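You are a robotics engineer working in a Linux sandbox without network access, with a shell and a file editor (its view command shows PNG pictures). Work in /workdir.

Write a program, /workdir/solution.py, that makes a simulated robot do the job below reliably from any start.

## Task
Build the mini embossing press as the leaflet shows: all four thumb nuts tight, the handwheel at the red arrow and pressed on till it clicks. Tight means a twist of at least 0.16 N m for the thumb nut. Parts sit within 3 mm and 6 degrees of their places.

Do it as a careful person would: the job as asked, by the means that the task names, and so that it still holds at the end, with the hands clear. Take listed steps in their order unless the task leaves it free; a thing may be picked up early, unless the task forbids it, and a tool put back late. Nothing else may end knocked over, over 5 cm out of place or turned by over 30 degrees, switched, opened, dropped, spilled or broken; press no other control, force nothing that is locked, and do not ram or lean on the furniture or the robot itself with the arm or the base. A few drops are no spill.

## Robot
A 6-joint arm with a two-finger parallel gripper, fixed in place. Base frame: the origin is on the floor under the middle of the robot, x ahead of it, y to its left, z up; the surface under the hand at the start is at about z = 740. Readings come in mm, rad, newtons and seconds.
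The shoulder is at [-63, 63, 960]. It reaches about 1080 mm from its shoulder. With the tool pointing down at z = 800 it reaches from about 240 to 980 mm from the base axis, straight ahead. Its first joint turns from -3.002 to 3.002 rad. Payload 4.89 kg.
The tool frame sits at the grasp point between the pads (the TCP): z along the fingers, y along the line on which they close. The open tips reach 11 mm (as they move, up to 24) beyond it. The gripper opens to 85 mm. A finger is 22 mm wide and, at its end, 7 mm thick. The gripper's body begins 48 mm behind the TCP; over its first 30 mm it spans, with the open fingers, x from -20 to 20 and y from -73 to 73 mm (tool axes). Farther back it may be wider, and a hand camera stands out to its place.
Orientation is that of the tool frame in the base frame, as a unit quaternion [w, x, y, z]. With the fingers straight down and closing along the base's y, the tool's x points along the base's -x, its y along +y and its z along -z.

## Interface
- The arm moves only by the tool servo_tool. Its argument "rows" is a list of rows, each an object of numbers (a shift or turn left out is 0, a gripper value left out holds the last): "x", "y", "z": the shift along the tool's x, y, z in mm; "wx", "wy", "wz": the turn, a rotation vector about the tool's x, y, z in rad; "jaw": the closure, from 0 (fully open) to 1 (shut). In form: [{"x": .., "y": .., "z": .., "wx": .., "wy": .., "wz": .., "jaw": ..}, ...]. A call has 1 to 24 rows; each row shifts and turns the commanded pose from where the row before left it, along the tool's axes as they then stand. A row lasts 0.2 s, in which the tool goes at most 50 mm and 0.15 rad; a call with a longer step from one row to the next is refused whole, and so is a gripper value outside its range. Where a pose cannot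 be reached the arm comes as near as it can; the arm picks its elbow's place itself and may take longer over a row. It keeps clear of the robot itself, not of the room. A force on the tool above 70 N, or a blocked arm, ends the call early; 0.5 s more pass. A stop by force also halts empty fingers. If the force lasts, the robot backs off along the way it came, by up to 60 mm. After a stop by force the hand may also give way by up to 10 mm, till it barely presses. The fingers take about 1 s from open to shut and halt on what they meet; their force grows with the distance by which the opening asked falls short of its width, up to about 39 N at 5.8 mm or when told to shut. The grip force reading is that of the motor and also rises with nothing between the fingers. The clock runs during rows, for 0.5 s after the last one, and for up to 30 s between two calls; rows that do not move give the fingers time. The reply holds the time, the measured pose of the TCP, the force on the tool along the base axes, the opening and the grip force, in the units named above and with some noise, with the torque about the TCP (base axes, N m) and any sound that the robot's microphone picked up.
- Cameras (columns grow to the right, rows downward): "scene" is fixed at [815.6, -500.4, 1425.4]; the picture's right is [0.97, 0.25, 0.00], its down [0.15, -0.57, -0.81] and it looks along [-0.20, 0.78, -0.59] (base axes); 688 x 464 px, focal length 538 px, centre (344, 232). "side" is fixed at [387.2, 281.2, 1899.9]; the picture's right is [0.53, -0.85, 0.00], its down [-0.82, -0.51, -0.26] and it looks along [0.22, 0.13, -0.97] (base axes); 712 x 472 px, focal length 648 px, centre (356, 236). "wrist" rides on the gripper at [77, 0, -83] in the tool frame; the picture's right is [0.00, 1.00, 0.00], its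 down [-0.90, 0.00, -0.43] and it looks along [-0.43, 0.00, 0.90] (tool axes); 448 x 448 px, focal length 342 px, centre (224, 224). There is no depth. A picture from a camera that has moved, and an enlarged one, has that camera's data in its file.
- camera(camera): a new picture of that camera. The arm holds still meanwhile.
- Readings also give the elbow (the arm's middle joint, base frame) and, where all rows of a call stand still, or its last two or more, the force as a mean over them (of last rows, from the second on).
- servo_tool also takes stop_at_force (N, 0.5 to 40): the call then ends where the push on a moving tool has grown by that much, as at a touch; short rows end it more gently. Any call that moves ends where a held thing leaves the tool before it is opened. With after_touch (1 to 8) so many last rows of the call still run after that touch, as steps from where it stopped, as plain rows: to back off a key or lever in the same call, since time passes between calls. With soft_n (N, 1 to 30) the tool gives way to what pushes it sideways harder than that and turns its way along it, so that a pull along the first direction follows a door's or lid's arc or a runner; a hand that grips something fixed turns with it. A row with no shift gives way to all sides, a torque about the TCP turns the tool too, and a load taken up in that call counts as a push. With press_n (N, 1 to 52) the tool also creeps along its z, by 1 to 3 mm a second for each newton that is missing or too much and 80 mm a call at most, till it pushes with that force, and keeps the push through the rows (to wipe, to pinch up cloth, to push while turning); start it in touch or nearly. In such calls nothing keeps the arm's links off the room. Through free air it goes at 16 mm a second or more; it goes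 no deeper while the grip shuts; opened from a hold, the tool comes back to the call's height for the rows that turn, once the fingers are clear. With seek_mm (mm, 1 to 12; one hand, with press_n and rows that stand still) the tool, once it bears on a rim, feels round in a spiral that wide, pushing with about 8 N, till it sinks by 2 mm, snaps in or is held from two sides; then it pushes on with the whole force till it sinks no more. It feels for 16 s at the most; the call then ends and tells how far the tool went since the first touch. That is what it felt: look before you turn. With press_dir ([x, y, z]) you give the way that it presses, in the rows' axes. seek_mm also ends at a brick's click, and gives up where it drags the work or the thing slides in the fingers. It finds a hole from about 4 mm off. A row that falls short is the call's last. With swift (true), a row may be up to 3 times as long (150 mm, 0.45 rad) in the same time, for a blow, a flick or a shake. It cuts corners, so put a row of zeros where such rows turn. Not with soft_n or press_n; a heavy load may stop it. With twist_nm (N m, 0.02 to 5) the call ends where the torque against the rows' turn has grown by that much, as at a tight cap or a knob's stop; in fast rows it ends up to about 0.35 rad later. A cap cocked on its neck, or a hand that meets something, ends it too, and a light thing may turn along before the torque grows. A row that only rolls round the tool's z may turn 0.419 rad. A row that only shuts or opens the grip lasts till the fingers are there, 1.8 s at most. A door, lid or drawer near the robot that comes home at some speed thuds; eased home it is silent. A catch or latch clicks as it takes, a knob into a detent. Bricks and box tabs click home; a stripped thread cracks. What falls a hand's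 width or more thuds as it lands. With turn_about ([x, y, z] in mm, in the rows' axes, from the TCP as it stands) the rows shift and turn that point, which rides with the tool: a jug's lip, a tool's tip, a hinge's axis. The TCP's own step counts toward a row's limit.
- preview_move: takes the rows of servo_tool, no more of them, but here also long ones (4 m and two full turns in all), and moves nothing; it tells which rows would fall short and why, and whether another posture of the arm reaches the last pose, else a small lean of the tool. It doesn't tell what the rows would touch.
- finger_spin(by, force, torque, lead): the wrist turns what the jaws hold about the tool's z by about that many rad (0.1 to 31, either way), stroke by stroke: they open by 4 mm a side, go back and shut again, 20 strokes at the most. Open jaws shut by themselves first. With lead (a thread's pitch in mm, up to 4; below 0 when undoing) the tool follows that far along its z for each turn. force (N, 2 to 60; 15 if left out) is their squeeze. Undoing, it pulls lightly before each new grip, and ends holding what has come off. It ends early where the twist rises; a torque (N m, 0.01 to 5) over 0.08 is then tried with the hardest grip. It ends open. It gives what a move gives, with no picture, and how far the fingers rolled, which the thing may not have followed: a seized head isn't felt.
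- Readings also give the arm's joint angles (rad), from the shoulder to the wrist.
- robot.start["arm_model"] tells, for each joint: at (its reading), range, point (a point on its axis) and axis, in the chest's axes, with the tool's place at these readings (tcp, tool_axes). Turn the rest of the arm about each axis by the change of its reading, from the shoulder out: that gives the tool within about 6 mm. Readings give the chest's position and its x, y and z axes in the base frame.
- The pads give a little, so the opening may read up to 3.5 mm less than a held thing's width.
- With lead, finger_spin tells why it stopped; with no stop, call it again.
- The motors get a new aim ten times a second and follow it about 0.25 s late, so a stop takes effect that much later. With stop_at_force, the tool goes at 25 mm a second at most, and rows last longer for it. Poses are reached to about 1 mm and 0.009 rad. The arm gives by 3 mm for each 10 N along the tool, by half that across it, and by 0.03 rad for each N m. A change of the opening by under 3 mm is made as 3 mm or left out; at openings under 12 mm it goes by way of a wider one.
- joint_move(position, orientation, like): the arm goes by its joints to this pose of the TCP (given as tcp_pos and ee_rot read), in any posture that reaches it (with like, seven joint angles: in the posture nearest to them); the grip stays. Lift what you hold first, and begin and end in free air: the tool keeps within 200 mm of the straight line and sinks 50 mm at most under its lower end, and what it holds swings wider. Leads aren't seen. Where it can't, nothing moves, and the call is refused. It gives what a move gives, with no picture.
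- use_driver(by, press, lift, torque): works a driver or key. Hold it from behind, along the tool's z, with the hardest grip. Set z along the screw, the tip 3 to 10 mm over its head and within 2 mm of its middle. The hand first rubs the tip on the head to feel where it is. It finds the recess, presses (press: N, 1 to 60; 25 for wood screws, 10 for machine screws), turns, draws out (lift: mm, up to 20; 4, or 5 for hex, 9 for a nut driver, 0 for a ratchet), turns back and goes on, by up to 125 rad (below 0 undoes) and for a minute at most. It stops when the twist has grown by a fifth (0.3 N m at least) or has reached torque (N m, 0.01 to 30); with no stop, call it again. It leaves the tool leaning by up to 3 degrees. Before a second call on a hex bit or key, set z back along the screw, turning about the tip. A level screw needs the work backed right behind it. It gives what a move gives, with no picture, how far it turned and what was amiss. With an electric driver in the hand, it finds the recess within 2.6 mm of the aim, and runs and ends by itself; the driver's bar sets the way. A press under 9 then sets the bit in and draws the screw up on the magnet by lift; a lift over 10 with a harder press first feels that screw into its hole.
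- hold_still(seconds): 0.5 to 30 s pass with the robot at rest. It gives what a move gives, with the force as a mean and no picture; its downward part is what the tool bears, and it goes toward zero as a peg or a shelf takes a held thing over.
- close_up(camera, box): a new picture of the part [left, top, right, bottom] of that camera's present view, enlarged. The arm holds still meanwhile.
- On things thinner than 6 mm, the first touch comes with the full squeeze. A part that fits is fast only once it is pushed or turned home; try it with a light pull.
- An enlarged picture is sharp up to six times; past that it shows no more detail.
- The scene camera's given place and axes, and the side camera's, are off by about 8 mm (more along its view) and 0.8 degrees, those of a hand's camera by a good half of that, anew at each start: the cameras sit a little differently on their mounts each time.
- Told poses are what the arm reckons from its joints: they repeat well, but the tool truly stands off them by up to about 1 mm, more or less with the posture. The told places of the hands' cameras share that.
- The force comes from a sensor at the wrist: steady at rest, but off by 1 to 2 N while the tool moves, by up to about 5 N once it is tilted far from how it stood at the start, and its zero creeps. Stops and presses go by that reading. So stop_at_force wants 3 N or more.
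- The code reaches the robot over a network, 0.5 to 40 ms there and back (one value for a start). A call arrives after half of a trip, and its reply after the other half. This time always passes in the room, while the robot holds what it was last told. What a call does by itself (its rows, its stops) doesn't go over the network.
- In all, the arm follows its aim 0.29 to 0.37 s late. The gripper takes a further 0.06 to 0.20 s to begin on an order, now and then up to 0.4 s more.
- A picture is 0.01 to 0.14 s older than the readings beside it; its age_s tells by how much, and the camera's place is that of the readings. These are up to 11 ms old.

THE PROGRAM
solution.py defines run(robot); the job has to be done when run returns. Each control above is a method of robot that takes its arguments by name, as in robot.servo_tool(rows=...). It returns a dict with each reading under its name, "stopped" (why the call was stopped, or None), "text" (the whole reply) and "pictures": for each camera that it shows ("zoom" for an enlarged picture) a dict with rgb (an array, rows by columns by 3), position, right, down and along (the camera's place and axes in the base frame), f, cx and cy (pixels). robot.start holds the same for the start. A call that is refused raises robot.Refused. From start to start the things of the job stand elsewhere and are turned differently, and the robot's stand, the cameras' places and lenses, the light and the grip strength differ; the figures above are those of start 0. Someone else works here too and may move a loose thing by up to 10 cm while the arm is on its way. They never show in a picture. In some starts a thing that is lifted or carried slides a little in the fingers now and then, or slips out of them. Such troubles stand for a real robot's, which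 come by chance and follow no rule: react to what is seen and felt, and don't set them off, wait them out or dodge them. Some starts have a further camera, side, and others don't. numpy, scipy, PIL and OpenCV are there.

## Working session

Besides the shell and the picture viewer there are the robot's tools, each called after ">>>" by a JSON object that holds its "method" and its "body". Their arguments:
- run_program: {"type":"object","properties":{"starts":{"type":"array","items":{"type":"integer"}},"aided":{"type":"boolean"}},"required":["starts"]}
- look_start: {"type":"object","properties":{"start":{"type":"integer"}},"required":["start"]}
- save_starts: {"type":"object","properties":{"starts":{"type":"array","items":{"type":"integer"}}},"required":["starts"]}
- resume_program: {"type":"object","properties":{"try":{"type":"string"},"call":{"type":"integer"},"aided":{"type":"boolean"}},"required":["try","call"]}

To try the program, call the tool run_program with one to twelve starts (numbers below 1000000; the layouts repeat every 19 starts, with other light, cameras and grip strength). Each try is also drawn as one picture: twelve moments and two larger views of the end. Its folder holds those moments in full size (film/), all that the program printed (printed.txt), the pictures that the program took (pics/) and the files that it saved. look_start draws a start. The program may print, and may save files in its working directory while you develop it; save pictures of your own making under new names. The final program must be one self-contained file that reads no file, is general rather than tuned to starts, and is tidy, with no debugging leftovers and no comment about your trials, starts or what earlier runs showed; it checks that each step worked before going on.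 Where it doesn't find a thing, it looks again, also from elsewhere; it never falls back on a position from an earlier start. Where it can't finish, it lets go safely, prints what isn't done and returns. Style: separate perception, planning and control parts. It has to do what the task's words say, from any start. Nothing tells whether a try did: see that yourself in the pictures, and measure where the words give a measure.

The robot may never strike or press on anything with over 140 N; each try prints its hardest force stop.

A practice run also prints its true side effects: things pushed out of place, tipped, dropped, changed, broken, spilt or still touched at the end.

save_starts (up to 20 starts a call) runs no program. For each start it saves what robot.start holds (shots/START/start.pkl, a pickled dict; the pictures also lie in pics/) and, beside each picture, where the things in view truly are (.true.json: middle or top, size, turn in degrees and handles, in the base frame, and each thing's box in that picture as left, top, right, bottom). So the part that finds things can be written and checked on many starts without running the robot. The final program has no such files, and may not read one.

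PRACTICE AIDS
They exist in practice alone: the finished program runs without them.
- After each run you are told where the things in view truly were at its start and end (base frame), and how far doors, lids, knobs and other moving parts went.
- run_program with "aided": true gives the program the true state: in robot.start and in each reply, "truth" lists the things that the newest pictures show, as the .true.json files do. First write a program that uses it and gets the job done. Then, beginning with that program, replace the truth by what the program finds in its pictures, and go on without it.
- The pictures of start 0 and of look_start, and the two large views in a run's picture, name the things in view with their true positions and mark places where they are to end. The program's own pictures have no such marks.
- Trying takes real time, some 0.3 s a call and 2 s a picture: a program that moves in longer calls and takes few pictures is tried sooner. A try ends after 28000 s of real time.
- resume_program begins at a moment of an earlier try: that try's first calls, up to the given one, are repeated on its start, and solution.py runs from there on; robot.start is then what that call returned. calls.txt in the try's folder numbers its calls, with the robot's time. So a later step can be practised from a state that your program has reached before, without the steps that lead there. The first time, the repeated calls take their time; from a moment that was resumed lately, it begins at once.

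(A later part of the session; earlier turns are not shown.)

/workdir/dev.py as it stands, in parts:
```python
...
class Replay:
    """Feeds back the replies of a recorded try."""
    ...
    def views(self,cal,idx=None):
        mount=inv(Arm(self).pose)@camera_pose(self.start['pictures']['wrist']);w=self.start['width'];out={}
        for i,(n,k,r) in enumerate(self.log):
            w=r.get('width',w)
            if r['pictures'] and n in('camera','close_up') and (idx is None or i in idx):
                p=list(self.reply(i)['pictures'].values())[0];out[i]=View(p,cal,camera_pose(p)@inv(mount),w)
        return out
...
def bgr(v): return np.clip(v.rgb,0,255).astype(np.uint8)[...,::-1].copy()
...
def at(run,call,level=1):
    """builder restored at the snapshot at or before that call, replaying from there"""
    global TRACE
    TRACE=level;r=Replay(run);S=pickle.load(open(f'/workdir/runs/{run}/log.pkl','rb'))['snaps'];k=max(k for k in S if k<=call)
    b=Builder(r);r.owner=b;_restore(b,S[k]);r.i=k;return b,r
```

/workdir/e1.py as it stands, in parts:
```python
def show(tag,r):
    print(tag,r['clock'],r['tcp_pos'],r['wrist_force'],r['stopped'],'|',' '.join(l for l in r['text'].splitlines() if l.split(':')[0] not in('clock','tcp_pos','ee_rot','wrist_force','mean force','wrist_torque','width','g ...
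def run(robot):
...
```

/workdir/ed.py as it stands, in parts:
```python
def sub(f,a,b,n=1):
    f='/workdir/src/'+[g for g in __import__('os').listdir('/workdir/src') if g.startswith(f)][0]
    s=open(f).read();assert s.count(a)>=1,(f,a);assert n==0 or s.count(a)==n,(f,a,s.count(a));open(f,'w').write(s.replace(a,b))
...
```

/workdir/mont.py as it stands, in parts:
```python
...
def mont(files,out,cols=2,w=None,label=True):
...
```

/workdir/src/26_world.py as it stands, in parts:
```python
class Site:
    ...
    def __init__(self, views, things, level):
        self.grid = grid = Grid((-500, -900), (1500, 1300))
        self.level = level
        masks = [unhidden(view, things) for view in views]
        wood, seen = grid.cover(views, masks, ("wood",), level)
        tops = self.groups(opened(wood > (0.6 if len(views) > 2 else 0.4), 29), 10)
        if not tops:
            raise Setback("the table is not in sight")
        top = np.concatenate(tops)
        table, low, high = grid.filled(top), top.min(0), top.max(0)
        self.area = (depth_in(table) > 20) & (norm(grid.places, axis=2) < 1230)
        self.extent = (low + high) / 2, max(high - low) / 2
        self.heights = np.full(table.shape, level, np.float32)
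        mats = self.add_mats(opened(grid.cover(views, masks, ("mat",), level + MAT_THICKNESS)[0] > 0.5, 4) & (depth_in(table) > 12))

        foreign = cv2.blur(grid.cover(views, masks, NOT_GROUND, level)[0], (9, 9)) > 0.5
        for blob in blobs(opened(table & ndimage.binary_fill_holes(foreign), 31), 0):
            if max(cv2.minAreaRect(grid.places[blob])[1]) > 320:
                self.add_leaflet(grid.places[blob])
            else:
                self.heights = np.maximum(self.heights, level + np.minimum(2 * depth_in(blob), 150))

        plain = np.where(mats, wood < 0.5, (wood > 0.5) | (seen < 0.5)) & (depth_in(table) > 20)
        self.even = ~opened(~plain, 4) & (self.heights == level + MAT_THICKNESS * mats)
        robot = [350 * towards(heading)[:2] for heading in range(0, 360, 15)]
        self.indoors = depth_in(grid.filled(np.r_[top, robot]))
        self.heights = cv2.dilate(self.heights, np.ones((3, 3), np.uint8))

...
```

```bash
cd /workdir; cat src/50_arm.py src/60_job.py
```

```text
# ======================================================================================
# Control
# ======================================================================================

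class Arm:
    """Moves the tool and the fingers, and keeps track of the commanded pose."""

    def __init__(self, robot):
        self.robot, self.reading = robot, robot.start
        self.aim, self.doubt = self.pose, 1.0
        self.sounds = []

    @property
    def pose(self):
        w, x, y, z = self.reading["ee_rot"]
        return frame(Rotation.from_quat([x, y, z, w]).as_matrix(), self.reading["tcp_pos"])

    @property
    def width(self):
        return self.reading["width"]

    @property
    def force(self):
        return np.array(self.reading.get("mean force", self.reading["wrist_force"]))

    def take(self, reply):
        self.reading = reply
        self.sounds += [line for line in reply["text"].splitlines() if line.startswith("heard")]
        if reply["stopped"] or "out of reach" in reply["text"]:
            trace("   stop:", reply["stopped"] or "reach", np.round(self.pose[:3, 3], 1), np.round(self.force, 1), self.width)
            self.aim, self.doubt = self.pose, 0.6
            if "left the tool" in str(reply["stopped"]):
                raise Setback("the part slipped out of the fingers")
            return False
        return True

    def follow(self, poses, settle=2, **options):
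        """Runs through the poses, one row each, and settles there; tells whether it got to the last."""
        poses = list(poses) + [poses[-1]] * settle
        for first in range(0, len(poses), 24):
            rows = []
            for pose in poses[first:first + 24]:
                step = inv(self.aim) @ pose
                rows.append(dict(zip(("x", "y", "z", "wx", "wy", "wz"),
                                     map(float, np.r_[step[:3, 3], np.radians(turn_of(step))]))))
                self.aim, self.doubt = pose, self.doubt + 0.005 * norm(step[:3, 3])
            if not self.take(self.robot.servo_tool(rows=rows, **options)):
                return False
        return True

    def trust_reading(self):
        """In free air: blends the measured pose into the tracked command."""
        gain = self.doubt ** 2 / (self.doubt ** 2 + 0.3 ** 2)
        self.aim = frame(self.aim[:3, :3] if self.doubt < 0.8 else self.pose[:3, :3],
                         self.aim[:3, 3] + gain * (self.pose[:3, 3] - self.aim[:3, 3]))
        self.doubt = max(0.15, self.doubt * np.sqrt(1 - gain))

    def line(self, goal, stride=25.0, **options):
        """Goes straight to the goal in rows of about that stride."""
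        step = step_between(self.aim, goal)
        count = int(max(1, norm(step[:3]) / stride, np.ceil(norm(step[3:]) / 8)))
        return self.follow([nudged(self.aim, step * (k + 1) / count) for k in range(count)], **options)

    def press(self, way, force, seek=None):
        """Pushes along the way with that force; with a seek width it also feels round for the hole."""
        options = {"seek_mm": seek} if seek else {}
        self.take(self.robot.servo_tool(rows=[{}] * (2 if seek else 10), press_n=float(force),
                                        press_dir=(way @ self.aim[:3, :3]).tolist(), **options))
        self.aim, self.doubt = self.pose, 0.6

    def grip(self, width):
        """Sets the opening; a width of zero grips with the full force."""
        self.take(self.robot.servo_tool(rows=[{"jaw": float(np.clip(1 - width / FULL_OPENING, 0, 1))}]))

    def spin(self, **options):
        self.take(self.robot.finger_spin(**options))
        self.aim, self.doubt = self.pose, 0.6


class Eyes:
    """Takes pictures with the hand's camera."""

    def __init__(self, robot, arm):
        self.robot, self.arm = robot, arm
        self.first = robot.start["pictures"]["wrist"]
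        self.mount = inv(arm.pose) @ camera_pose(self.first)
        self.calibration = Calibration()

    def view(self, picture):
        return View(picture, self.calibration, camera_pose(picture) @ inv(self.mount), self.arm.width)

    def picture(self):
        return self.robot.camera(camera="wrist")["pictures"]["wrist"]

    def look(self):
        return self.view(self.picture())

    def look_closely(self, centre, radius):
        """An enlarged view of the ball around the centre."""
        local = apply(inv(self.arm.pose @ self.mount @ self.calibration.error), centre)
        size, focal = len(self.first["rgb"]), self.first["f"]
        half = np.clip(focal * radius / local[2], size / 12, size / 2)
        middle = np.clip(local[:2] / local[2] * focal + size / 2, half, size - half)
        box = [int(edge) for edge in (*(middle - half), *(middle + half))]
        return self.view(self.robot.close_up(camera="wrist", box=box)["pictures"]["zoom"])

    def overview(self):
        """The views of the fixed cameras at the start."""
        pictures = [picture for name, picture in self.robot.start["pictures"].items() if name != "wrist"]
        return [View(picture, Calibration(cast=colour_cast([picture]))) for picture in pictures]
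class Builder:
    """The skills of the job: going places, looking, picking, fitting and letting go."""

    def __init__(self, robot):
        self.arm, self.world = Arm(robot), World()
        self.eyes = Eyes(robot, self.arm)
        self.planner = Planner(Kinematics(robot.start), self.world, self.eyes.mount)
        self.load, self.grasp = None, None

    def go(self, goal, stride=45.0):
        legs = self.planner.route(self.arm.aim, goal, self.arm.width, self.load)
        if legs is None:
            raise Setback("no free route")
        for start, end in legs:
            if not self.arm.follow(self.planner.leg(start, end, stride), 2 * (end is goal)):
                raise Setback("the arm was stopped on its way")
        self.arm.trust_reading()

    def views_from(self, tools, look=None):
        views = []
        for tool in tools:
            try:
                self.go(tool)
                views.append((look or self.eyes.look)())
            except Setback as setback:
                trace("  viewpoint skipped:", setback)
        return views

    # Getting to know the table

    def survey(self, shift=0.0):
        self.arm.grip(FULL_OPENING)
        views = self.views_from(self.planner.survey(shift))
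        if len(views) < 3:
            raise Setback("too few views of the table")
        return views

    def calibrate(self):
        """Measures the hand camera's mounting, the base's pose and the table's height."""
        press, sightings = self.world.press, []
        for tool in self.planner.calibration():
            for view in self.views_from([tool], lambda: self.eyes.look_closely(apply(press.pose, 50 * Z), 135)):
                spread = 1.0 if len(sightings) < 5 else 0.4
                fit = locate(press, [view], [], spread * np.array([8, 8, 8, 1, 1, 2]))
                fit = refine(press.shape, fit.pose, [view], np.diag([9.0, 9, 9, 3, 3, 3]), reaches=(1.0, 0.7, 0.7))
                trace("  sighting", np.round(step_between(press.pose, fit.pose), 1), round(fit.support, 2), level=2)
                if fit.support > 0.6:
                    sightings.append((view, inv(view.pose) @ fit.pose, fit.covariance))
                    press.pose = calibrate(sightings, self.eyes.calibration)
        if len(sightings) < 6:
            raise Setback("the base was not seen well enough")
        press.pose = turned_to_mark(press, [view for view, _, _ in sightings])
        trace("calibrated", len(sightings), np.round(step_between(frame(), self.eyes.calibration.error), 2), np.round(press.pose[:3, 3], 1), round(heading_of(press.pose[:, 0]), 1))

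    def explore(self, shift):
        """Maps the table, calibrates the camera on the base, and finds the parts."""
        world = self.world
        world.site = Site(self.eyes.overview(), [], TABLE_HEIGHT)
        views = self.survey(shift)
        self.eyes.calibration.cast = colour_cast([{"rgb": view.rgb} for view in views])
        world.site = Site(views, [], TABLE_HEIGHT)
        if not world.find_press(views, *world.site.extent):
            raise Setback("the base is not in sight")
        self.calibrate()
        world.site = Site(views, world.things, world.press.pose[2, 3])
        world.update(views, *world.site.extent)
        world.site = Site(views, world.things, world.site.level)
        trace("found", len(world.loose), "missing", [kind.name for kind in world.missing()])

    def inspect(self, centre, reach=130, distance=235, count=2, ground=None, forget=None):
        """Looks at a place from several sides and updates what is known there."""
        self.arm.grip(FULL_OPENING) if self.arm.width < 80 else None
        tools = self.planner.viewpoints(centre, distance, self.arm.aim, count)
        views = self.views_from(tools or self.planner.viewpoints(centre, distance + 110, self.arm.aim, count))
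        self.world.loose = [thing for thing in self.world.loose if thing is not forget or not views]
        self.world.update(views, centre, reach, ground)

    def seek(self, kind, near, effort):
        """Looks for a part that is not where it was: around a place, on the press, then all over the table."""
        world = self.world
        searches = [lambda: self.inspect(near, 260, 380, 3)] if near is not None else []
        searches += [lambda: self.search_press(), lambda: world.update(self.survey(5.0 * (effort % 3 - 1)), *world.site.extent)]
        for search_for_it in searches:
            if not any(thing.kind is kind for thing in world.loose):
                search_for_it()

    def search_press(self):
        press = self.world.press
        self.arm.grip(FULL_OPENING)
        views = self.views_from(self.planner.viewpoints(press.centre, 300, self.arm.aim, 3, apart=35))
        for height in range(0, 121, 20):
            self.world.update(views, press.centre, 170, (press.pose[2, 3] + height - 10, press.pose[2, 3] + height + 10))

    # Picking

    def recheck(self, thing):
        """Makes sure from close by that the thing is still where it was."""
        view = self.eyes.look()
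        fit = locate(thing, [view], self.world.things, doubt_of(thing, 1.5, 5))
        moved = step_between(thing.pose, fit.pose)
        trace("  recheck", np.round(moved, 1), round(fit.support, 2))
        if fit.support < 0.4 or norm(moved[:3]) > 4:
            raise Setback(f"the {thing.kind.name} is not where it was")
        thing.pose = fit.pose if thing.kind.axis is None or thing.kind.axis is Z else spun_towards(fit.pose, X, thing.pose)

    def pick(self, pick):
        arm, thing, way = self.arm, pick.thing, way_out(pick.tool)
        self.go(shifted(pick.tool, 55 * way))
        arm.grip(pick.opening)
        try:
            self.recheck(thing)
            if not arm.line(pick.tool, 4.5, stop_at_force=5):
                raise Setback(f"the fingers met something on the way to the {thing.kind.name}")
            self.recheck(thing)
            arm.grip(0)
            trace("  width", arm.width, "of", pick.grasp.width)
            if not -4 < arm.width - pick.grasp.width < 1.5:
                arm.grip(pick.opening)
                raise Setback(f"the {thing.kind.name} is not between the pads")
        except Setback:
            arm.line(shifted(arm.aim, 55 * way))
            raise
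        self.grasp, self.load = pick.grasp, Thing(thing.kind, pick.grasp.hold, thing.shape)
        self.world.loose = self.planner.others(thing, self.world.press)
        if thing.kind is not BASE:
            arm.line(shifted(arm.aim, 8 * way), 2.5, settle=0)
            arm.line(shifted(arm.aim, 42 * way), 12)
            self.measure_load(self.eyes.look())

    def measure_load(self, view):
        """Finds how the part lies in the fingers now; tells whether the picture showed that."""
        load, kind = self.load, self.load.kind
        if self.arm.width < self.grasp.width - 5:
            raise Setback(f"the {kind.name} is no longer in the fingers")
        held = Thing(kind, view.tool @ load.pose, load.shape)
        for doubt in ((1.5, 0.5, 1.5, 1, 3, 1), (5, 1, 5, 2, 10, 2), (8, 2, 8, 6, 25, 6)):
            fit = locate(held, [view], self.world.things, doubt, view.tool[:3, :3])
            hold = inv(view.tool) @ fit.pose
            hold = hold if kind.axis is None else spun_towards(hold, kind.axis, load.pose)
            trace("  hold", np.round(step_between(load.pose, hold), 2), round(fit.support, 2))
            if fit.support > 0.62:
                load.pose = hold
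                return True
        return False

    # Putting down

    def let_go(self, way, gap):
        self.load = None
        self.arm.grip(min(self.grasp.width + 2 * gap, FULL_OPENING))
        self.arm.line(shifted(self.arm.aim, 16 * way), 4, settle=0)
        self.arm.line(shifted(self.arm.aim, 40 * way), 14)

    def put_down(self, pose):
        """Sets the held part on the table at that pose."""
        arm, load = self.arm, self.load
        self.go(shifted(pose, 30 * Z) @ inv(load.pose), 30)
        self.measure_load(self.eyes.look())
        tool = pose @ inv(load.pose)
        arm.line(shifted(tool, 10 * Z), 5)
        arm.line(shifted(tool, -10 * Z), 1.3, stop_at_force=3.5)
        self.world.loose.append(Thing(load.kind, arm.pose @ load.pose))
        self.let_go(way_out(tool), 5)

    def move_press(self, plan):
        """Lifts the base just clear of all around it and sets it down in its new place."""
        arm, world, press = self.arm, self.world, self.world.press
        self.pick(plan.pick)
        start, end = arm.aim, plan.goal @ inv(self.load.pose)
        for lift in (7, 18, 50, 85, 120):
            legs = [shifted(start, lift * Z), shifted(end, lift * Z)]
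            if self.planner.clearance(self.planner.leg(*legs, 10), arm.width, world.loose, self.load, 0) > 5:
                break
        try:
            arm.line(legs[0], 3)
            poses = [legs[0]] + self.planner.leg(*legs, 10)
            arm.follow([nudged(a, step_between(a, b) * t) for a, b in zip(poses, poses[1:]) for t in (0.5, 1)])
            arm.line(shifted(end, 5 * Z), 5)
            arm.line(shifted(end, -8 * Z), 1.3, stop_at_force=15)
        finally:
            moved = step_between(press.pose, arm.pose @ self.load.pose)
            press.pose = nudged(press.pose, moved * [1, 1, 0, 0, 0, 1])
            self.let_go(way_out(end), 6)

    # Fitting

    def align(self, goal, doubts):
        """From one picture of both the held part and the press: the tool pose that has the part at its goal."""
        view, press, load = self.eyes.look(), self.world.press, self.load
        self.measure_load(view)
        for shift in doubts:
            things = self.world.loose + [Thing(load.kind, view.tool @ load.pose)]
            fit = locate(press, [view], things, doubt_of(press, shift, 2 * shift))
            trace("  base", np.round(step_between(press.pose, fit.pose), 2), round(fit.support, 2))
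            if fit.support > 0.55:
                break
        if fit.support < 0.42:
            raise Setback("the press is not where it was")
        press.pose = frame(about(Z, heading_of(fit.pose[:, 0])), fit.pose[:3, 3])
        if self.planner.room_to_fit(load.kind, Grasp(load.pose, self.grasp.width), goal, [], press, 0.3) <= 0:
            raise Setback(f"the {load.kind.name} has shifted too far in the fingers")
        return press.pose @ goal @ inv(load.pose)

    def slide(self, tool, way, seat):
        """Goes along the way, slowly where the part may catch, till a push or the seat stops it."""
        distances = [(self.arm.aim[:3, 3] - tool[:3, 3]) @ way]
        while distances[-1] > seat.let_go - seat.beyond + 0.6:
            distances.append(distances[-1] - (3.0 if seat.let_go + 7 < distances[-1] < seat.meets - 17 else 1.25))
        if distances[1:]:
            self.arm.follow([shifted(tool, distance * way) for distance in distances[1:]], stop_at_force=6)

    def insert(self, goal):
        """Brings the held part to its goal on the base, feeling for the way in wherever it catches."""
        arm, kind, seat = self.arm, self.load.kind, self.load.kind.seat
        way = self.world.press.pose[:3, :3] @ seat.way
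        self.go(shifted(self.world.press.pose @ goal @ inv(self.load.pose), (seat.looked_at + 35) * way), 32)
        tool = self.align(goal, (0.6, 3, 8))
        for _ in range(3):
            arm.line(shifted(tool, seat.looked_at * way), 7)
            arm.trust_reading()
            before, tool = tool, self.align(goal, (0.3, 3))
            if norm(step_between(before, tool)) < 1.5:
                break
        unloaded = arm.force @ way
        arm.sounds.clear()
        for seek in (2, 2, 3, 4, None):
            self.slide(tool, way, seat)
            distance = (arm.pose[:3, 3] - tool[:3, 3]) @ way
            trace("  slide short", round(distance - seat.let_go, 1), "force", np.round(arm.force, 1), "off", np.round(step_between(tool, arm.pose), 1), arm.sounds)
            if distance < seat.let_go + 2.5:
                return unloaded
            if seek:
                arm.press(-way, np.clip(unloaded + 6, 2, 12), seek)
                tool = shifted(arm.aim, (tool[:3, 3] - arm.aim[:3, 3]) @ way * way)
        arm.line(shifted(arm.aim, (seat.looked_at + 10 - distance) * way), 3)
        raise Setback(f"the {kind.name} does not go on")

    def click_home(self, way, unloaded):
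        """Presses the wheel on till it clicks, with less force than would push the press away."""
        for force in (8, 12, 15):
            if not any("snap" in sound or "click" in sound for sound in self.arm.sounds):
                self.arm.press(-way, unloaded + force)
                trace("  press", force, np.round(self.arm.pose[:3, 3], 1), np.round(self.arm.force, 1), self.arm.sounds)
        return any("snap" in sound or "click" in sound for sound in self.arm.sounds)

    def tighten(self, post):
        """Runs the nut on that post down till it is tight."""
        arm = self.arm
        arm.grip(self.grasp.width + 8)
        self.load = None
        arm.trust_reading()
        centred = frame(pointing_down(heading_of(-arm.aim[:, 0])), np.r_[post[:2], arm.pose[2, 3] + 0.3])
        arm.follow([nudged(centred, np.array([0, 0, 1.5, 0, 0, 1]))] * 2 + [centred])
        for _ in range(5):
            arm.spin(by=15, force=15, torque=0.25, lead=1.25)
            trace("  spin", arm.reading.get("fingers rolled"), round(arm.pose[2, 3], 1), arm.sounds)
            if "twist" in str(arm.reading["stopped"]):
                return True
        return False

    def sits(self, kind, goal):
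        """Looks whether a part sits at its goal; returns its pose in the base's axes, or None."""
        world = self.world
        views = [self.eyes.look()]
        for more in (True, False):
            part = Thing(kind, world.press.pose @ goal)
            world.loose.append(part)
            world.confirm(world.press, views)
            world.loose.remove(part)
            part.pose = world.press.pose @ goal
            fit = locate(part, views, world.things, (1.5, 1.5, 1.5, 1.5, 1.5, 8 if kind is NUT else 1.5))
            pose = inv(world.press.pose) @ fit.pose
            miss = step_between(goal, pose if kind.axis is None else spun_towards(pose, kind.axis, goal))
            trace("  sits", np.round(miss, 1), round(fit.support, 2))
            if fit.support > 0.45 and norm(miss[:3]) < 2.2 and abs(miss[:3] @ kind.seat.way) < 1.5 and norm(miss[3:]) < 4:
                return nudged(pose, -0.5 * miss)
            if more:
                self.arm.grip(FULL_OPENING)
                views = self.views_from(self.planner.viewpoints(part.centre, 220, self.arm.aim, 2))
        return None

    def fit(self, goal):
        kind, world = self.load.kind, self.world
        unloaded, way, tight = self.insert(goal), world.press.pose[:3, :3] @ kind.seat.way, True
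        if kind is NUT:
            tight = self.tighten((world.press.pose @ goal)[:3, 3])
        elif kind is WHEEL:
            tight = self.click_home(way, unloaded)
        self.let_go(way, 7 if kind is NUT else 3.5)
        pose = self.sits(kind, goal)
        if pose is None or not tight:
            raise Setback(f"the {kind.name} does not sit as it should")
        world.fit_on(kind, pose)


# ======================================================================================
# The job
# ======================================================================================

def get_ready(builder):
    for shift in (0.0, 8.0, -5.0):
        try:
            return builder.explore(shift)
        except Setback as setback:
            print(f"Looking again: {setback}.")
    raise Setback("the table could not be made out")


def make_room_for_wheel(builder, grips):
    """Turns and shifts the base if the hand could not press the wheel on where it stands."""
    world, planner = builder.world, builder.planner
    if not planner.suits(world.press.pose):
        builder.inspect(world.press.centre, 220, 330)
        plan = planner.press_move(grips)
        if plan is None:
            raise Setback("there is no better place for the base")
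        trace("moving the base by", np.round(step_between(world.press.pose, plan.goal)))
        try:
            builder.move_press(plan)
        finally:
            builder.inspect(world.press.centre, 220, 330)


def advance(builder, kind, attempt, last_seen):
    """Makes one move towards fitting a part of this kind."""
    world, planner = builder.world, builder.planner
    if not any(thing.kind is kind for thing in world.loose):
        builder.seek(kind, last_seen, attempt)
    candidates = [thing for thing in world.loose if thing.kind is kind]
    if not candidates:
        raise Setback(f"no {kind.name} is in sight")
    thing = min(candidates, key=lambda thing: norm(thing.centre - world.press.centre) + 100 * bool(attempt % 2) * np.cos(thing.centre[0]))
    for _ in range(3):
        centre, name = thing.centre, thing.kind
        lowest = apply(thing.pose, thing.shape.hull)[:, 2].min()
        builder.inspect(centre, forget=thing, ground=(world.ground[0], max(world.ground[1], lowest)))
        near = [other for other in world.loose if other.kind is name and norm(other.centre - centre) < 130]
        if not near:
            raise Lost(f"the {name.name} is not where it was", centre)
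        thing = min(near, key=lambda other: norm(other.centre - centre))
        plan = planner.plan(thing) if thing.kind is kind else planner.indirect(planner.picks(thing), centre)
        if plan is None:
            raise Setback(f"there is no way to take the {thing.kind.name}")
        if plan.pick.thing is thing:
            break
        thing = plan.pick.thing
    trace(thing.kind.name, np.round(thing.centre), np.round(thing.pose[2, :3], 2), "tilt", round(tilt_of(plan.pick.tool)), "w", plan.pick.grasp.width, round(plan.pick.opening), "cost", round(plan.cost, 1), "fit" if plan.fitted else "put", np.round(plan.goal[:3, 3]))
    builder.pick(plan.pick)
    builder.fit(plan.goal) if plan.fitted else builder.put_down(plan.goal)


class Lost(Setback):
    def __init__(self, text, place):
        super().__init__(text)
        self.place = place


def recover(builder):
    """After a setback: puts down what the hand still holds. Returns where a lost part should be looked for."""
    arm, load, planner = builder.arm, builder.load, builder.planner
    place = np.r_[arm.pose[:2, 3], builder.world.site.level]
    if load is not None and arm.width > builder.grasp.width - 5:
        held, things = Thing(load.kind, arm.pose @ load.pose), builder.world.things
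        spots = planner.spots(load.shape, held.centre, things)[:25]
        for _, up in planner.ups_of(held)[1]:
            pose = planner.putting_down(held, Grasp(load.pose, builder.grasp.width), up, spots, things, 0)
            if pose is not None:
                builder.put_down(pose)
                return pose[:3, 3]
    builder.load = None
    arm.line(planner.raised(arm.aim, builder.world.site.level + 200))
    return place


def build(builder):
    world = builder.world
    get_ready(builder)
    if globals().get("STOP_AFTER") == "explore":
        return
    make_room_for_wheel(builder, BASE.grips)
    for kind in ORDER:
        setbacks, last_seen = 0, None
        while builder.planner.free_places(kind):
            try:
                advance(builder, kind, setbacks, last_seen)
            except Setback as setback:
                print(f"Setback: {setback}.")
                setbacks += 1
                last_seen = recover(builder)
                last_seen = getattr(setback, "place", last_seen)
                if setbacks > 5:
                    raise Setback(f"the {kind.name} could not be fitted")
        trace("==", kind.name, "done at", builder.arm.reading["clock"])


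def run(robot):
    builder = Builder(robot)
    try:
        build(builder)
        print("The press is built.")
    except Setback as setback:
        print(f"Stopped: {setback}.")
```

```bash
cd /workdir; cat tail_dev.py build.py dev.py t18.py ed.py pr.sh; ls runs | tail -30
```

```text
# ---- development only ----
TRACE = 1
RESUME = None
_run, _advance, _get_ready = run, advance, get_ready
_KINDS = {k.name: k for k in ORDER + (BASE,)}
_SNAPS = {}
class _Recorder:
    def __init__(self, robot):
        self.robot, self.start, self.log = robot, robot.start, []
        self.Refused = robot.Refused
    def __getattr__(self, name):
        def call(**kw):
            reply = getattr(self.robot, name)(**kw)
            keep = dict(reply)
            keep["pictures"] = {k: dict(p, rgb=cv2.imencode(".png", np.ascontiguousarray(p["rgb"]))[1]) for k, p in reply.get("pictures", {}).items()}
            self.log.append((name, kw, keep))
            return reply
        return call
def trace(*words, level=1):
    if TRACE >= level:
        print(f"[{len(_REC.log)}]" if "_REC" in globals() else "", *words, flush=True)
def _snap(b):
    w = b.world
    site = {k: v for k, v in w.site.__dict__.items() if k != "grid"}
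    return dict(site=site, press=w.press.pose, loose=[(t.kind.name, t.pose) for t in w.loose], fitted=[(t.kind.name, t.pose) for t in w.fitted],
                cal=(b.eyes.calibration.error, b.eyes.calibration.cast), aim=b.arm.aim, reading={k: v for k, v in b.arm.reading.items() if k != "pictures"})
def _restore(b, s):
    w = b.world
    w.site = Site.__new__(Site); w.site.__dict__.update(s["site"]); w.site.grid = Grid((-500, -900), (1500, 1300))
    w.press, w.loose, w.fitted = Thing(BASE, s["press"]), [Thing(_KINDS[n], p) for n, p in s["loose"]], []
    for n, p in s["fitted"]: w.fit_on(_KINDS[n], p)
    b.eyes.calibration.error, b.eyes.calibration.cast = s["cal"]
    b.arm.aim, b.arm.reading = s["aim"], s["reading"]
def advance(builder, *a):
    if "_REC" in globals():
        _SNAPS[len(_REC.log)] = _snap(builder)
        trace("SNAP")
    return _advance(builder, *a)
def get_ready(builder):
    if RESUME:
        return _restore(builder, _OLD["snaps"][RESUME[1]])
    _get_ready(builder)
    if "_REC" in globals():
        _SNAPS[len(_REC.log)] = _snap(builder)
def run(robot):
    import pickle, time, traceback
    global _REC, _OLD
    np.set_printoptions(suppress=True, linewidth=170)
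    _REC = _Recorder(robot); t0 = time.time(); c0 = time.process_time()
    if RESUME:
        _OLD = pickle.load(open(f"/workdir/runs/{RESUME[0]}/log.pkl", "rb"))
        _REC.start, _REC.log = _OLD["start"], _OLD["log"][:RESUME[1]]
    import io, contextlib
    with open("trace.txt", "w") as out, contextlib.redirect_stdout(out):
        try:
            _run(_REC)
        except Exception:
            print(traceback.format_exc()[-1200:])
        finally:
            pickle.dump(dict(start=dict(_REC.start), log=_REC.log, snaps=_SNAPS), open("log.pkl", "wb"))
    print("".join(l for l in open("trace.txt") if not l.startswith("["))[-900:], end="")
    print("real s", round(time.time() - t0), "cpu", round(time.process_time() - c0), "calls", len(_REC.log), "pictures", sum(n in ("camera", "close_up") for n, _, _ in _REC.log))
import glob,sys,re
parts=[open(f).read().strip('\n') for f in sorted(glob.glob('/workdir/src/[0-9]*.py'))]
text='\n\n\n'.join(parts)+'\n'
if 'final' in sys.argv:
    text=re.sub(r'\n\n\ndef trace\(.*?print\(\*words\)','',text,flags=re.S)
    text='\n'.join(l for l in text.split('\n') if not l.lstrip().startswith('trace('))
else:
    text+=open('/workdir/tail_dev.py').read()+''.join(a+'\n' for a in sys.argv[1:])
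compile(text,'solution.py','exec')
open('/workdir/solution.py','w').write(text);print(len(text.split('\n')),'lines')
import glob,pickle,time,sys,os
os.environ.setdefault('OMP_NUM_THREADS','1');os.environ.setdefault('OPENBLAS_NUM_THREADS','1')
for _f in sorted(glob.glob('/workdir/src/[0-9]*.py')): exec(compile(open(_f).read(),_f,'exec'))
from mont import mont
np.set_printoptions(precision=2,suppress=True,linewidth=170)
def load(run):
    d=pickle.load(open(glob.glob(f'/workdir/runs/{run}*/log.pkl')[0],'rb'))
    return d['log'] if isinstance(d,dict) else d
def draw(view,lines,up=2,res=None,text=None):
    im=cv2.resize(np.clip(view.rgb,0,255).astype(np.uint8)[...,::-1],None,fx=up,fy=up,interpolation=cv2.INTER_CUBIC)
    for k,l in enumerate(lines):
        for i,p in enumerate(l.pixels):
            col=(0,255,0) if l.rim[i] else (255,200,0)
            if res is not None and not (abs(res[k][0][i])<1 and res[k][1][i]>0.3): col=(0,0,255)
            cv2.circle(im,tuple(int(v) for v in np.round(((p+.5)*up-.5)*16)),12,col,-1,cv2.LINE_AA,4)
    if text: cv2.putText(im,text,(4,14),0,0.5,(0,255,255),1)
    return im
def site_image(site,things=(),box=(50,-350,1400,1050)):
    h=site.heights-site.level
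    im=np.dstack([np.clip(60+h*.7,0,255),np.where(h>4,110,170)*site.even+40,np.where(site.area,160,40)]).astype(np.uint8)
    im[site.indoors<5]=(0,0,0)
    for t in things:
        for c in t.shape.corners:
            cv2.polylines(im,[cv2.convexHull(np.round(site.grid.cells(apply(t.pose,c))).astype(np.int32))],True,(255,255,255),1)
    a,b=site.grid.cells(box[:2]).astype(int),site.grid.cells(box[2:]).astype(int)
    return np.ascontiguousarray(im[a[1]:b[1],a[0]:b[0]][::-1])
class End(BaseException): pass
class Replay:
    """Feeds back the replies of a recorded try."""
    Refused=RuntimeError
    def __init__(self,run,upto=None):
        d=pickle.load(open(glob.glob(f'/workdir/runs/{run}/log.pkl')[0],'rb'));self.start,self.log=d['start'],d['log'];self.i=0;self.upto=upto or len(self.log)
    def reply(self,i):
        r=dict(self.log[i][2]);r['pictures']={k:dict(p,rgb=cv2.imdecode(p['rgb'],1)) for k,p in r['pictures'].items()};return r
    def __getattr__(self,name):
        def call(**kw):
            while self.i<self.upto and self.log[self.i][0]!=name and name in('camera','close_up'): 
                if self.log[self.i][0] in('camera','close_up'): raise End('diverged at %d'%self.i)
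                self.owner.arm.reading=self.log[self.i][2];self.i+=1
            if self.i>=self.upto: raise End('end')
            if self.log[self.i][0]!=name:
                return next(r for n,_,r in self.log[:self.i][::-1] if 'tcp_pos' in r)
            self.i+=1;return self.reply(self.i-1)
        return call
    def views(self,cal,idx=None):
        mount=inv(Arm(self).pose)@camera_pose(self.start['pictures']['wrist']);w=self.start['width'];out={}
        for i,(n,k,r) in enumerate(self.log):
            w=r.get('width',w)
            if r['pictures'] and n in('camera','close_up') and (idx is None or i in idx):
                p=list(self.reply(i)['pictures'].values())[0];out[i]=View(p,cal,camera_pose(p)@inv(mount),w)
        return out
def replay(run,upto=None,level=1):
    global TRACE
    TRACE=level;r=Replay(run,upto);b=Builder(r);r.owner=b
    try: build(b)
    except (End,Setback) as e: print('replay over:',e,r.i)
    return b,r
def bgr(v): return np.clip(v.rgb,0,255).astype(np.uint8)[...,::-1].copy()
def over(v,thing,up=2,blockers=(),text=None,crop=None):
    l=outline(thing.shape,thing.pose,v,blockers);sc=np.median(norm(l.gains,axis=1)) if len(l.points) else 1
    res=find_edges(l,max(1.5,.7*sc),v.likeness(*thing.kind.colours)) if len(l.points) else None
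    if res is not None: res=(res[0]/(1.5*np.hypot(.45,.2*sc)),res[1])
    im=draw(v,[l],up,[res] if res is not None else None)
    if crop:
        c=(v.project(thing.centre)*up).astype(int);h=int(crop*v.scale(thing.centre)*up);c=np.clip(c,0,im.shape[0]);im=np.pad(im,((h,h),(h,h),(0,0)))[c[1]:c[1]+2*h,c[0]:c[0]+2*h].copy()
    if text: cv2.putText(im,text,(4,20),0,0.7,(0,255,255),2)
    return im
_t=open('/workdir/tail_dev.py').read()
_KINDS={k.name:k for k in ORDER+(BASE,)}
exec(_t[_t.index('def _snap('):_t.index('def advance(')])
def at(run,call,level=1):
    """builder restored at the snapshot at or before that call, replaying from there"""
    global TRACE
    TRACE=level;r=Replay(run);S=pickle.load(open(f'/workdir/runs/{run}/log.pkl','rb'))['snaps'];k=max(k for k in S if k<=call)
    b=Builder(r);r.owner=b;_restore(b,S[k]);r.i=k;return b,r
from t13 import *
def dry(b,verbose=0):
    w,p=b.world,b.planner;out=[];t0=time.time();here=b.arm.aim
    if not p.suits(w.press.pose):
        plan=p.press_move(BASE.grips)
        if plan is None: return 'NO BASE MOVE'
        s=step_between(w.press.pose,plan.goal);out.append(f'base({s[0]:.0f},{s[1]:.0f},{s[5]:.0f}) {time.time()-t0:.0f}s');w.press.pose=plan.goal
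    for kind in ORDER:
        n=0
        while p.free_places(kind):
            n+=1;c=[t for t in w.loose if t.kind is kind]
            if not c or n>9: return ' '.join(out)+f' STUCK {kind.name} {len(c)}'
            t=min(c,key=lambda t:norm(t.centre-w.press.centre));t1=time.time()
            vp=p.viewpoints(t.centre,235,here,2)
            if len(vp)<2: out.append(f'[vp{len(vp)}]')
            plan=p.plan(t)
            if plan is None: return ' '.join(out)+f' NOPLAN {kind.name} {t.centre} {t.pose[2,:3]}'
            k=plan.pick;t=k.thing;pre=shifted(k.tool,55*way_out(k.tool))
            if p.route(vp[-1] if vp else here,pre,85) is None: out.append('[noroute]')
            w.loose.remove(t);load=Thing(t.kind,k.grasp.hold)
            if plan.fitted:
                way=w.press.pose[:3,:3]@t.kind.seat.way;here=shifted(w.press.pose@plan.goal@inv(k.grasp.hold),(t.kind.seat.looked_at+35)*way)
            else: here=shifted(plan.goal,30*Z)@inv(k.grasp.hold)
            if p.route(pre,here,k.grasp.width,load) is None: out.append('[nocarry]')
            if plan.fitted: w.fit_on(t.kind,plan.goal)
            else: w.loose.append(Thing(t.kind,plan.goal))
            a,c=round(tilt_of(k.tool)),round(tilt_of(here))
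            out.append(('' if plan.fitted else '>')+t.kind.name.split()[0][:4]+(t.kind.name[-3] if t.kind is PLATE else '')+('E' if k.grasp.width>70 else '')+(f'{a}/{c}' if a+c>3 else '')+(f'({time.time()-t1:.0f}s)' if time.time()-t1>6 else ''))
    return ' '.join(out)+f' | {time.time()-t0:.0f}s'
if __name__=='__main__':
  ims=[]
  for run in sys.argv[2:]:
    b,r=at(run,70);n=int(run.split('start')[1]);print(run,len(b.world.loose),[k.name for k in b.world.missing()],np.round(step_between(frame(),b.eyes.calibration.error),1),round(b.world.press.pose[2,3],1))
    if 'c' in sys.argv[1]: compare(b.world,n)
    if 'p' in sys.argv[1]: print('  ',dry(b))
    ims.append(site_image(b.world.site,b.world.things))
  mont(ims,'v/a.png',5,390)
def sub(f,a,b,n=1):
    f='/workdir/src/'+[g for g in __import__('os').listdir('/workdir/src') if g.startswith(f)][0]
    s=open(f).read();assert s.count(a)>=1,(f,a);assert n==0 or s.count(a)==n,(f,a,s.count(a));open(f,'w').write(s.replace(a,b))
def between(f,a,b,new):
    f='/workdir/src/'+[g for g in __import__('os').listdir('/workdir/src') if g.startswith(f)][0]
    s=open(f).read();assert s.count(a)==1,(a,s.count(a));i=s.index(a);j=s.index(b,i+1) if b else len(s);open(f,'w').write(s[:i]+new+s[j:])
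#!/bin/bash
# pr.sh run from to
awk -v a=$2 -v b=$3 '{if (match($0,/^\[[0-9]+\]/)) n=substr($0,2,RLENGTH-2)+0; if (n>=a && n<=b) print}' /workdir/runs/$1/trace.txt | sed 's/stopped in row \([0-9]*\): the force.*got/F\1/; s/  */ /g' | cut -c1-${4:-140}
005_start0
006_start0
007_start0
008_start0
009_start0
010_start0
011_start0
012_start0
013_start0
014_start0
015_start0
016_start0
017_start0
017_start13
018_start2
018_start9
019_start2
019_start4
020_start2
020_start4
021_start2
022_start0
022_start1
022_start10
022_start3
022_start5
022_start6
022_start7
022_start8
022_start9
```

```bash
cd /workdir; cat t13.py; cat mont.py; python - <<'E'
from ed import *
sub('26','self.level = level\n','self.level = level = round(16 * level) / 16\n')
E
cat runs/022_start3/trace.txt | cut -c1-150; ls shots | head -30
```

```text
from dev import *
import dev,re
dev.STOP_AFTER='explore'
def truth(n):
    seen={}
    for f in glob.glob(f'shots/{n%19}/pics/*true.json'):
        for t in __import__('json').load(open(f))['things']: seen[t['name'],tuple(t['centre'])]=t
    return list(seen.values())
def compare(w,n):
    T=truth(n)
    for t in w.things:
        k=min(T,key=lambda k:norm(t.centre-k['centre']));d=t.centre-k['centre'];tilt=np.degrees(np.arccos(abs(t.pose[2,2])))
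        if t.kind is not WHEEL and (norm(d)>4.5 or t.kind.name not in k['name'] or (abs(tilt-k['tilt'])>5 or t.pose[2,2]<-.5 and t.kind is not DOUBLE) and t.kind.axis is not X):
            print('  ',t.kind.name,np.round(t.centre),t.pose[2,:3],'|',k['name'],np.round(d),k.get('tilt'))
if __name__=='__main__':
  ims=[]
  for run in sys.argv[2:]:
    t0=time.time();b,r=replay(run,None,int(sys.argv[1]));print(run,round(time.time()-t0));compare(b.world,int(run.split('start')[1]));ims.append(site_image(b.world.site,b.world.things))
  mont(ims,'v/a.png',4,480)
import sys,cv2,numpy as np
def mont(files,out,cols=2,w=None,label=True):
    ims=[cv2.imread(f) if isinstance(f,str) else f for f in files]
    if w: ims=[cv2.resize(i,(w,int(i.shape[0]*w/i.shape[1])),interpolation=cv2.INTER_CUBIC if w>i.shape[1] else cv2.INTER_AREA) for i in ims]
    H=max(i.shape[0] for i in ims);W=max(i.shape[1] for i in ims)
    rows=(len(ims)+cols-1)//cols
    o=np.zeros((H*rows,W*cols,3),np.uint8)
    for k,i in enumerate(ims):
        o[k//cols*H:k//cols*H+i.shape[0],k%cols*W:k%cols*W+i.shape[1]]=i
        if label and isinstance(files[k],str): cv2.putText(o,files[k].split('/')[-1][:-4],(k%cols*W+4,k//cols*H+14),0,0.45,(0,255,255),1)
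    cv2.imwrite(out,o)
if __name__=='__main__':
    mont(sys.argv[4:],sys.argv[1],int(sys.argv[2]),int(sys.argv[3]) or None)
[2]    stop: reach [ 146.6  383.3 1068.1] [0.  0.4 0. ] 85.3
[2]   viewpoint skipped: the arm was stopped on its way
[3]    stop: reach [ 147.8  383.7 1068.2] [ 0.1 -0.2  0. ] 85.3
[3]   viewpoint skipped: the arm was stopped on its way
[49] calibrated 12 [  2.59   3.01 -10.15  -0.33  -0.3   -0.09] [570.9 441.9 739.5] 26.8
[49] found 14 missing ['long drive roller', 'double bearing']
The press is built.
0
1
10
11
12
13
14
15
16
17
18
2
3
4
5
6
7
8
9
```

```bash
cd /workdir; grep -h "stop\|skipped" runs/022*/trace.txt | cut -c1-120; python - <<'E'
from dev import *
r=Replay('022_start3')
print(r.start['tcp_pos'], r.start['joint angles'])
for i in range(1,5):
    n,k,rep=r.log[i]; print(n,len(k.get('rows',[])),rep.get('text','')[:400].replace('\n',' | '))
b,_=at('022_start3',70)
vs=r.views(b.eyes.calibration)
ims=[bgr(v) for i,v in vs.items()][:12]
mont([cv2.imread('shots/3/pics/000_scene.png')]+ims,'v/a.png',4,448)
E
ls shots/3/pics
```

```text
[2]    stop: reach [ 146.6  383.3 1068.1] [0.  0.4 0. ] 85.3
[2]   viewpoint skipped: the arm was stopped on its way
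[3]    stop: reach [ 147.8  383.7 1068.2] [ 0.1 -0.2  0. ] 85.3
[3]   viewpoint skipped: the arm was stopped on its way
[8.2, 505.3, 1063.6] [1.407, 0.014, 0.0, 1.761, 1.775, 1.571, 1.405]
servo_tool 21 clock: 3.0 | tcp_pos: [146.6, 383.3, 1068.1] | ee_rot: [-0.003, 0.008, 1.0, -0.001] | wrist_force: [0.0, 0.4, 0.0] | wrist_torque: [-0.07, 0.03, -0.02] | width: 85.3 | gripper_force: 0.0 | joint angles: [0.998, -0.279, 0.0, 1.998, 1.714, 1.567, 1.016] | elbow: [-9.1, -95.0, 1368.0] | out of reach, approached as far as the arm can: row 5 (row 5: the arm would meet the robot's body; short by 34.0 mm and 0.0 rad) | join
servo_tool 15 clock: 3.9 | tcp_pos: [147.8, 383.7, 1068.2] | ee_rot: [-0.002, 0.008, 1.0, -0.002] | wrist_force: [0.1, -0.2, 0.0] | wrist_torque: [0.01, 0.04, -0.01] | width: 85.3 | gripper_force: 0.1 | joint angles: [0.998, -0.278, 0.0, 1.997, 1.714, 1.569, 1.014] | elbow: [-9.1, -93.8, 1369.0] | out of reach, approached as far as the arm can: row 1 (row 1: the arm would meet the robot's body; short by 41.0 mm and 0.017 rad) | jo
servo_tool 12 clock: 6.9 | tcp_pos: [567.4, 269.4, 1086.2] | ee_rot: [-0.017, -0.243, 0.97, -0.006] | wrist_force: [-0.6, -0.1, 0.2] | mean force: [0.32, -0.52, 0.35] | wrist_torque: [0.01, -0.07, -0.01] | width: 85.3 | gripper_force: 0.1 | joint angles: [0.258, 0.185, 0.0, 1.504, 1.656, 1.583, -0.232] | elbow: [134.0, 27.0, 1378.3] | joints allow a turn about the tool's z of: [3.142, -2.793] | chest position: [0.1, -0.1, 960.0] | che
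camera 0 taken
000_scene.json
000_scene.png
000_scene.true.json
000_side.json
000_side.png
000_side.true.json
000_wrist.json
000_wrist.png
000_wrist.true.json
```

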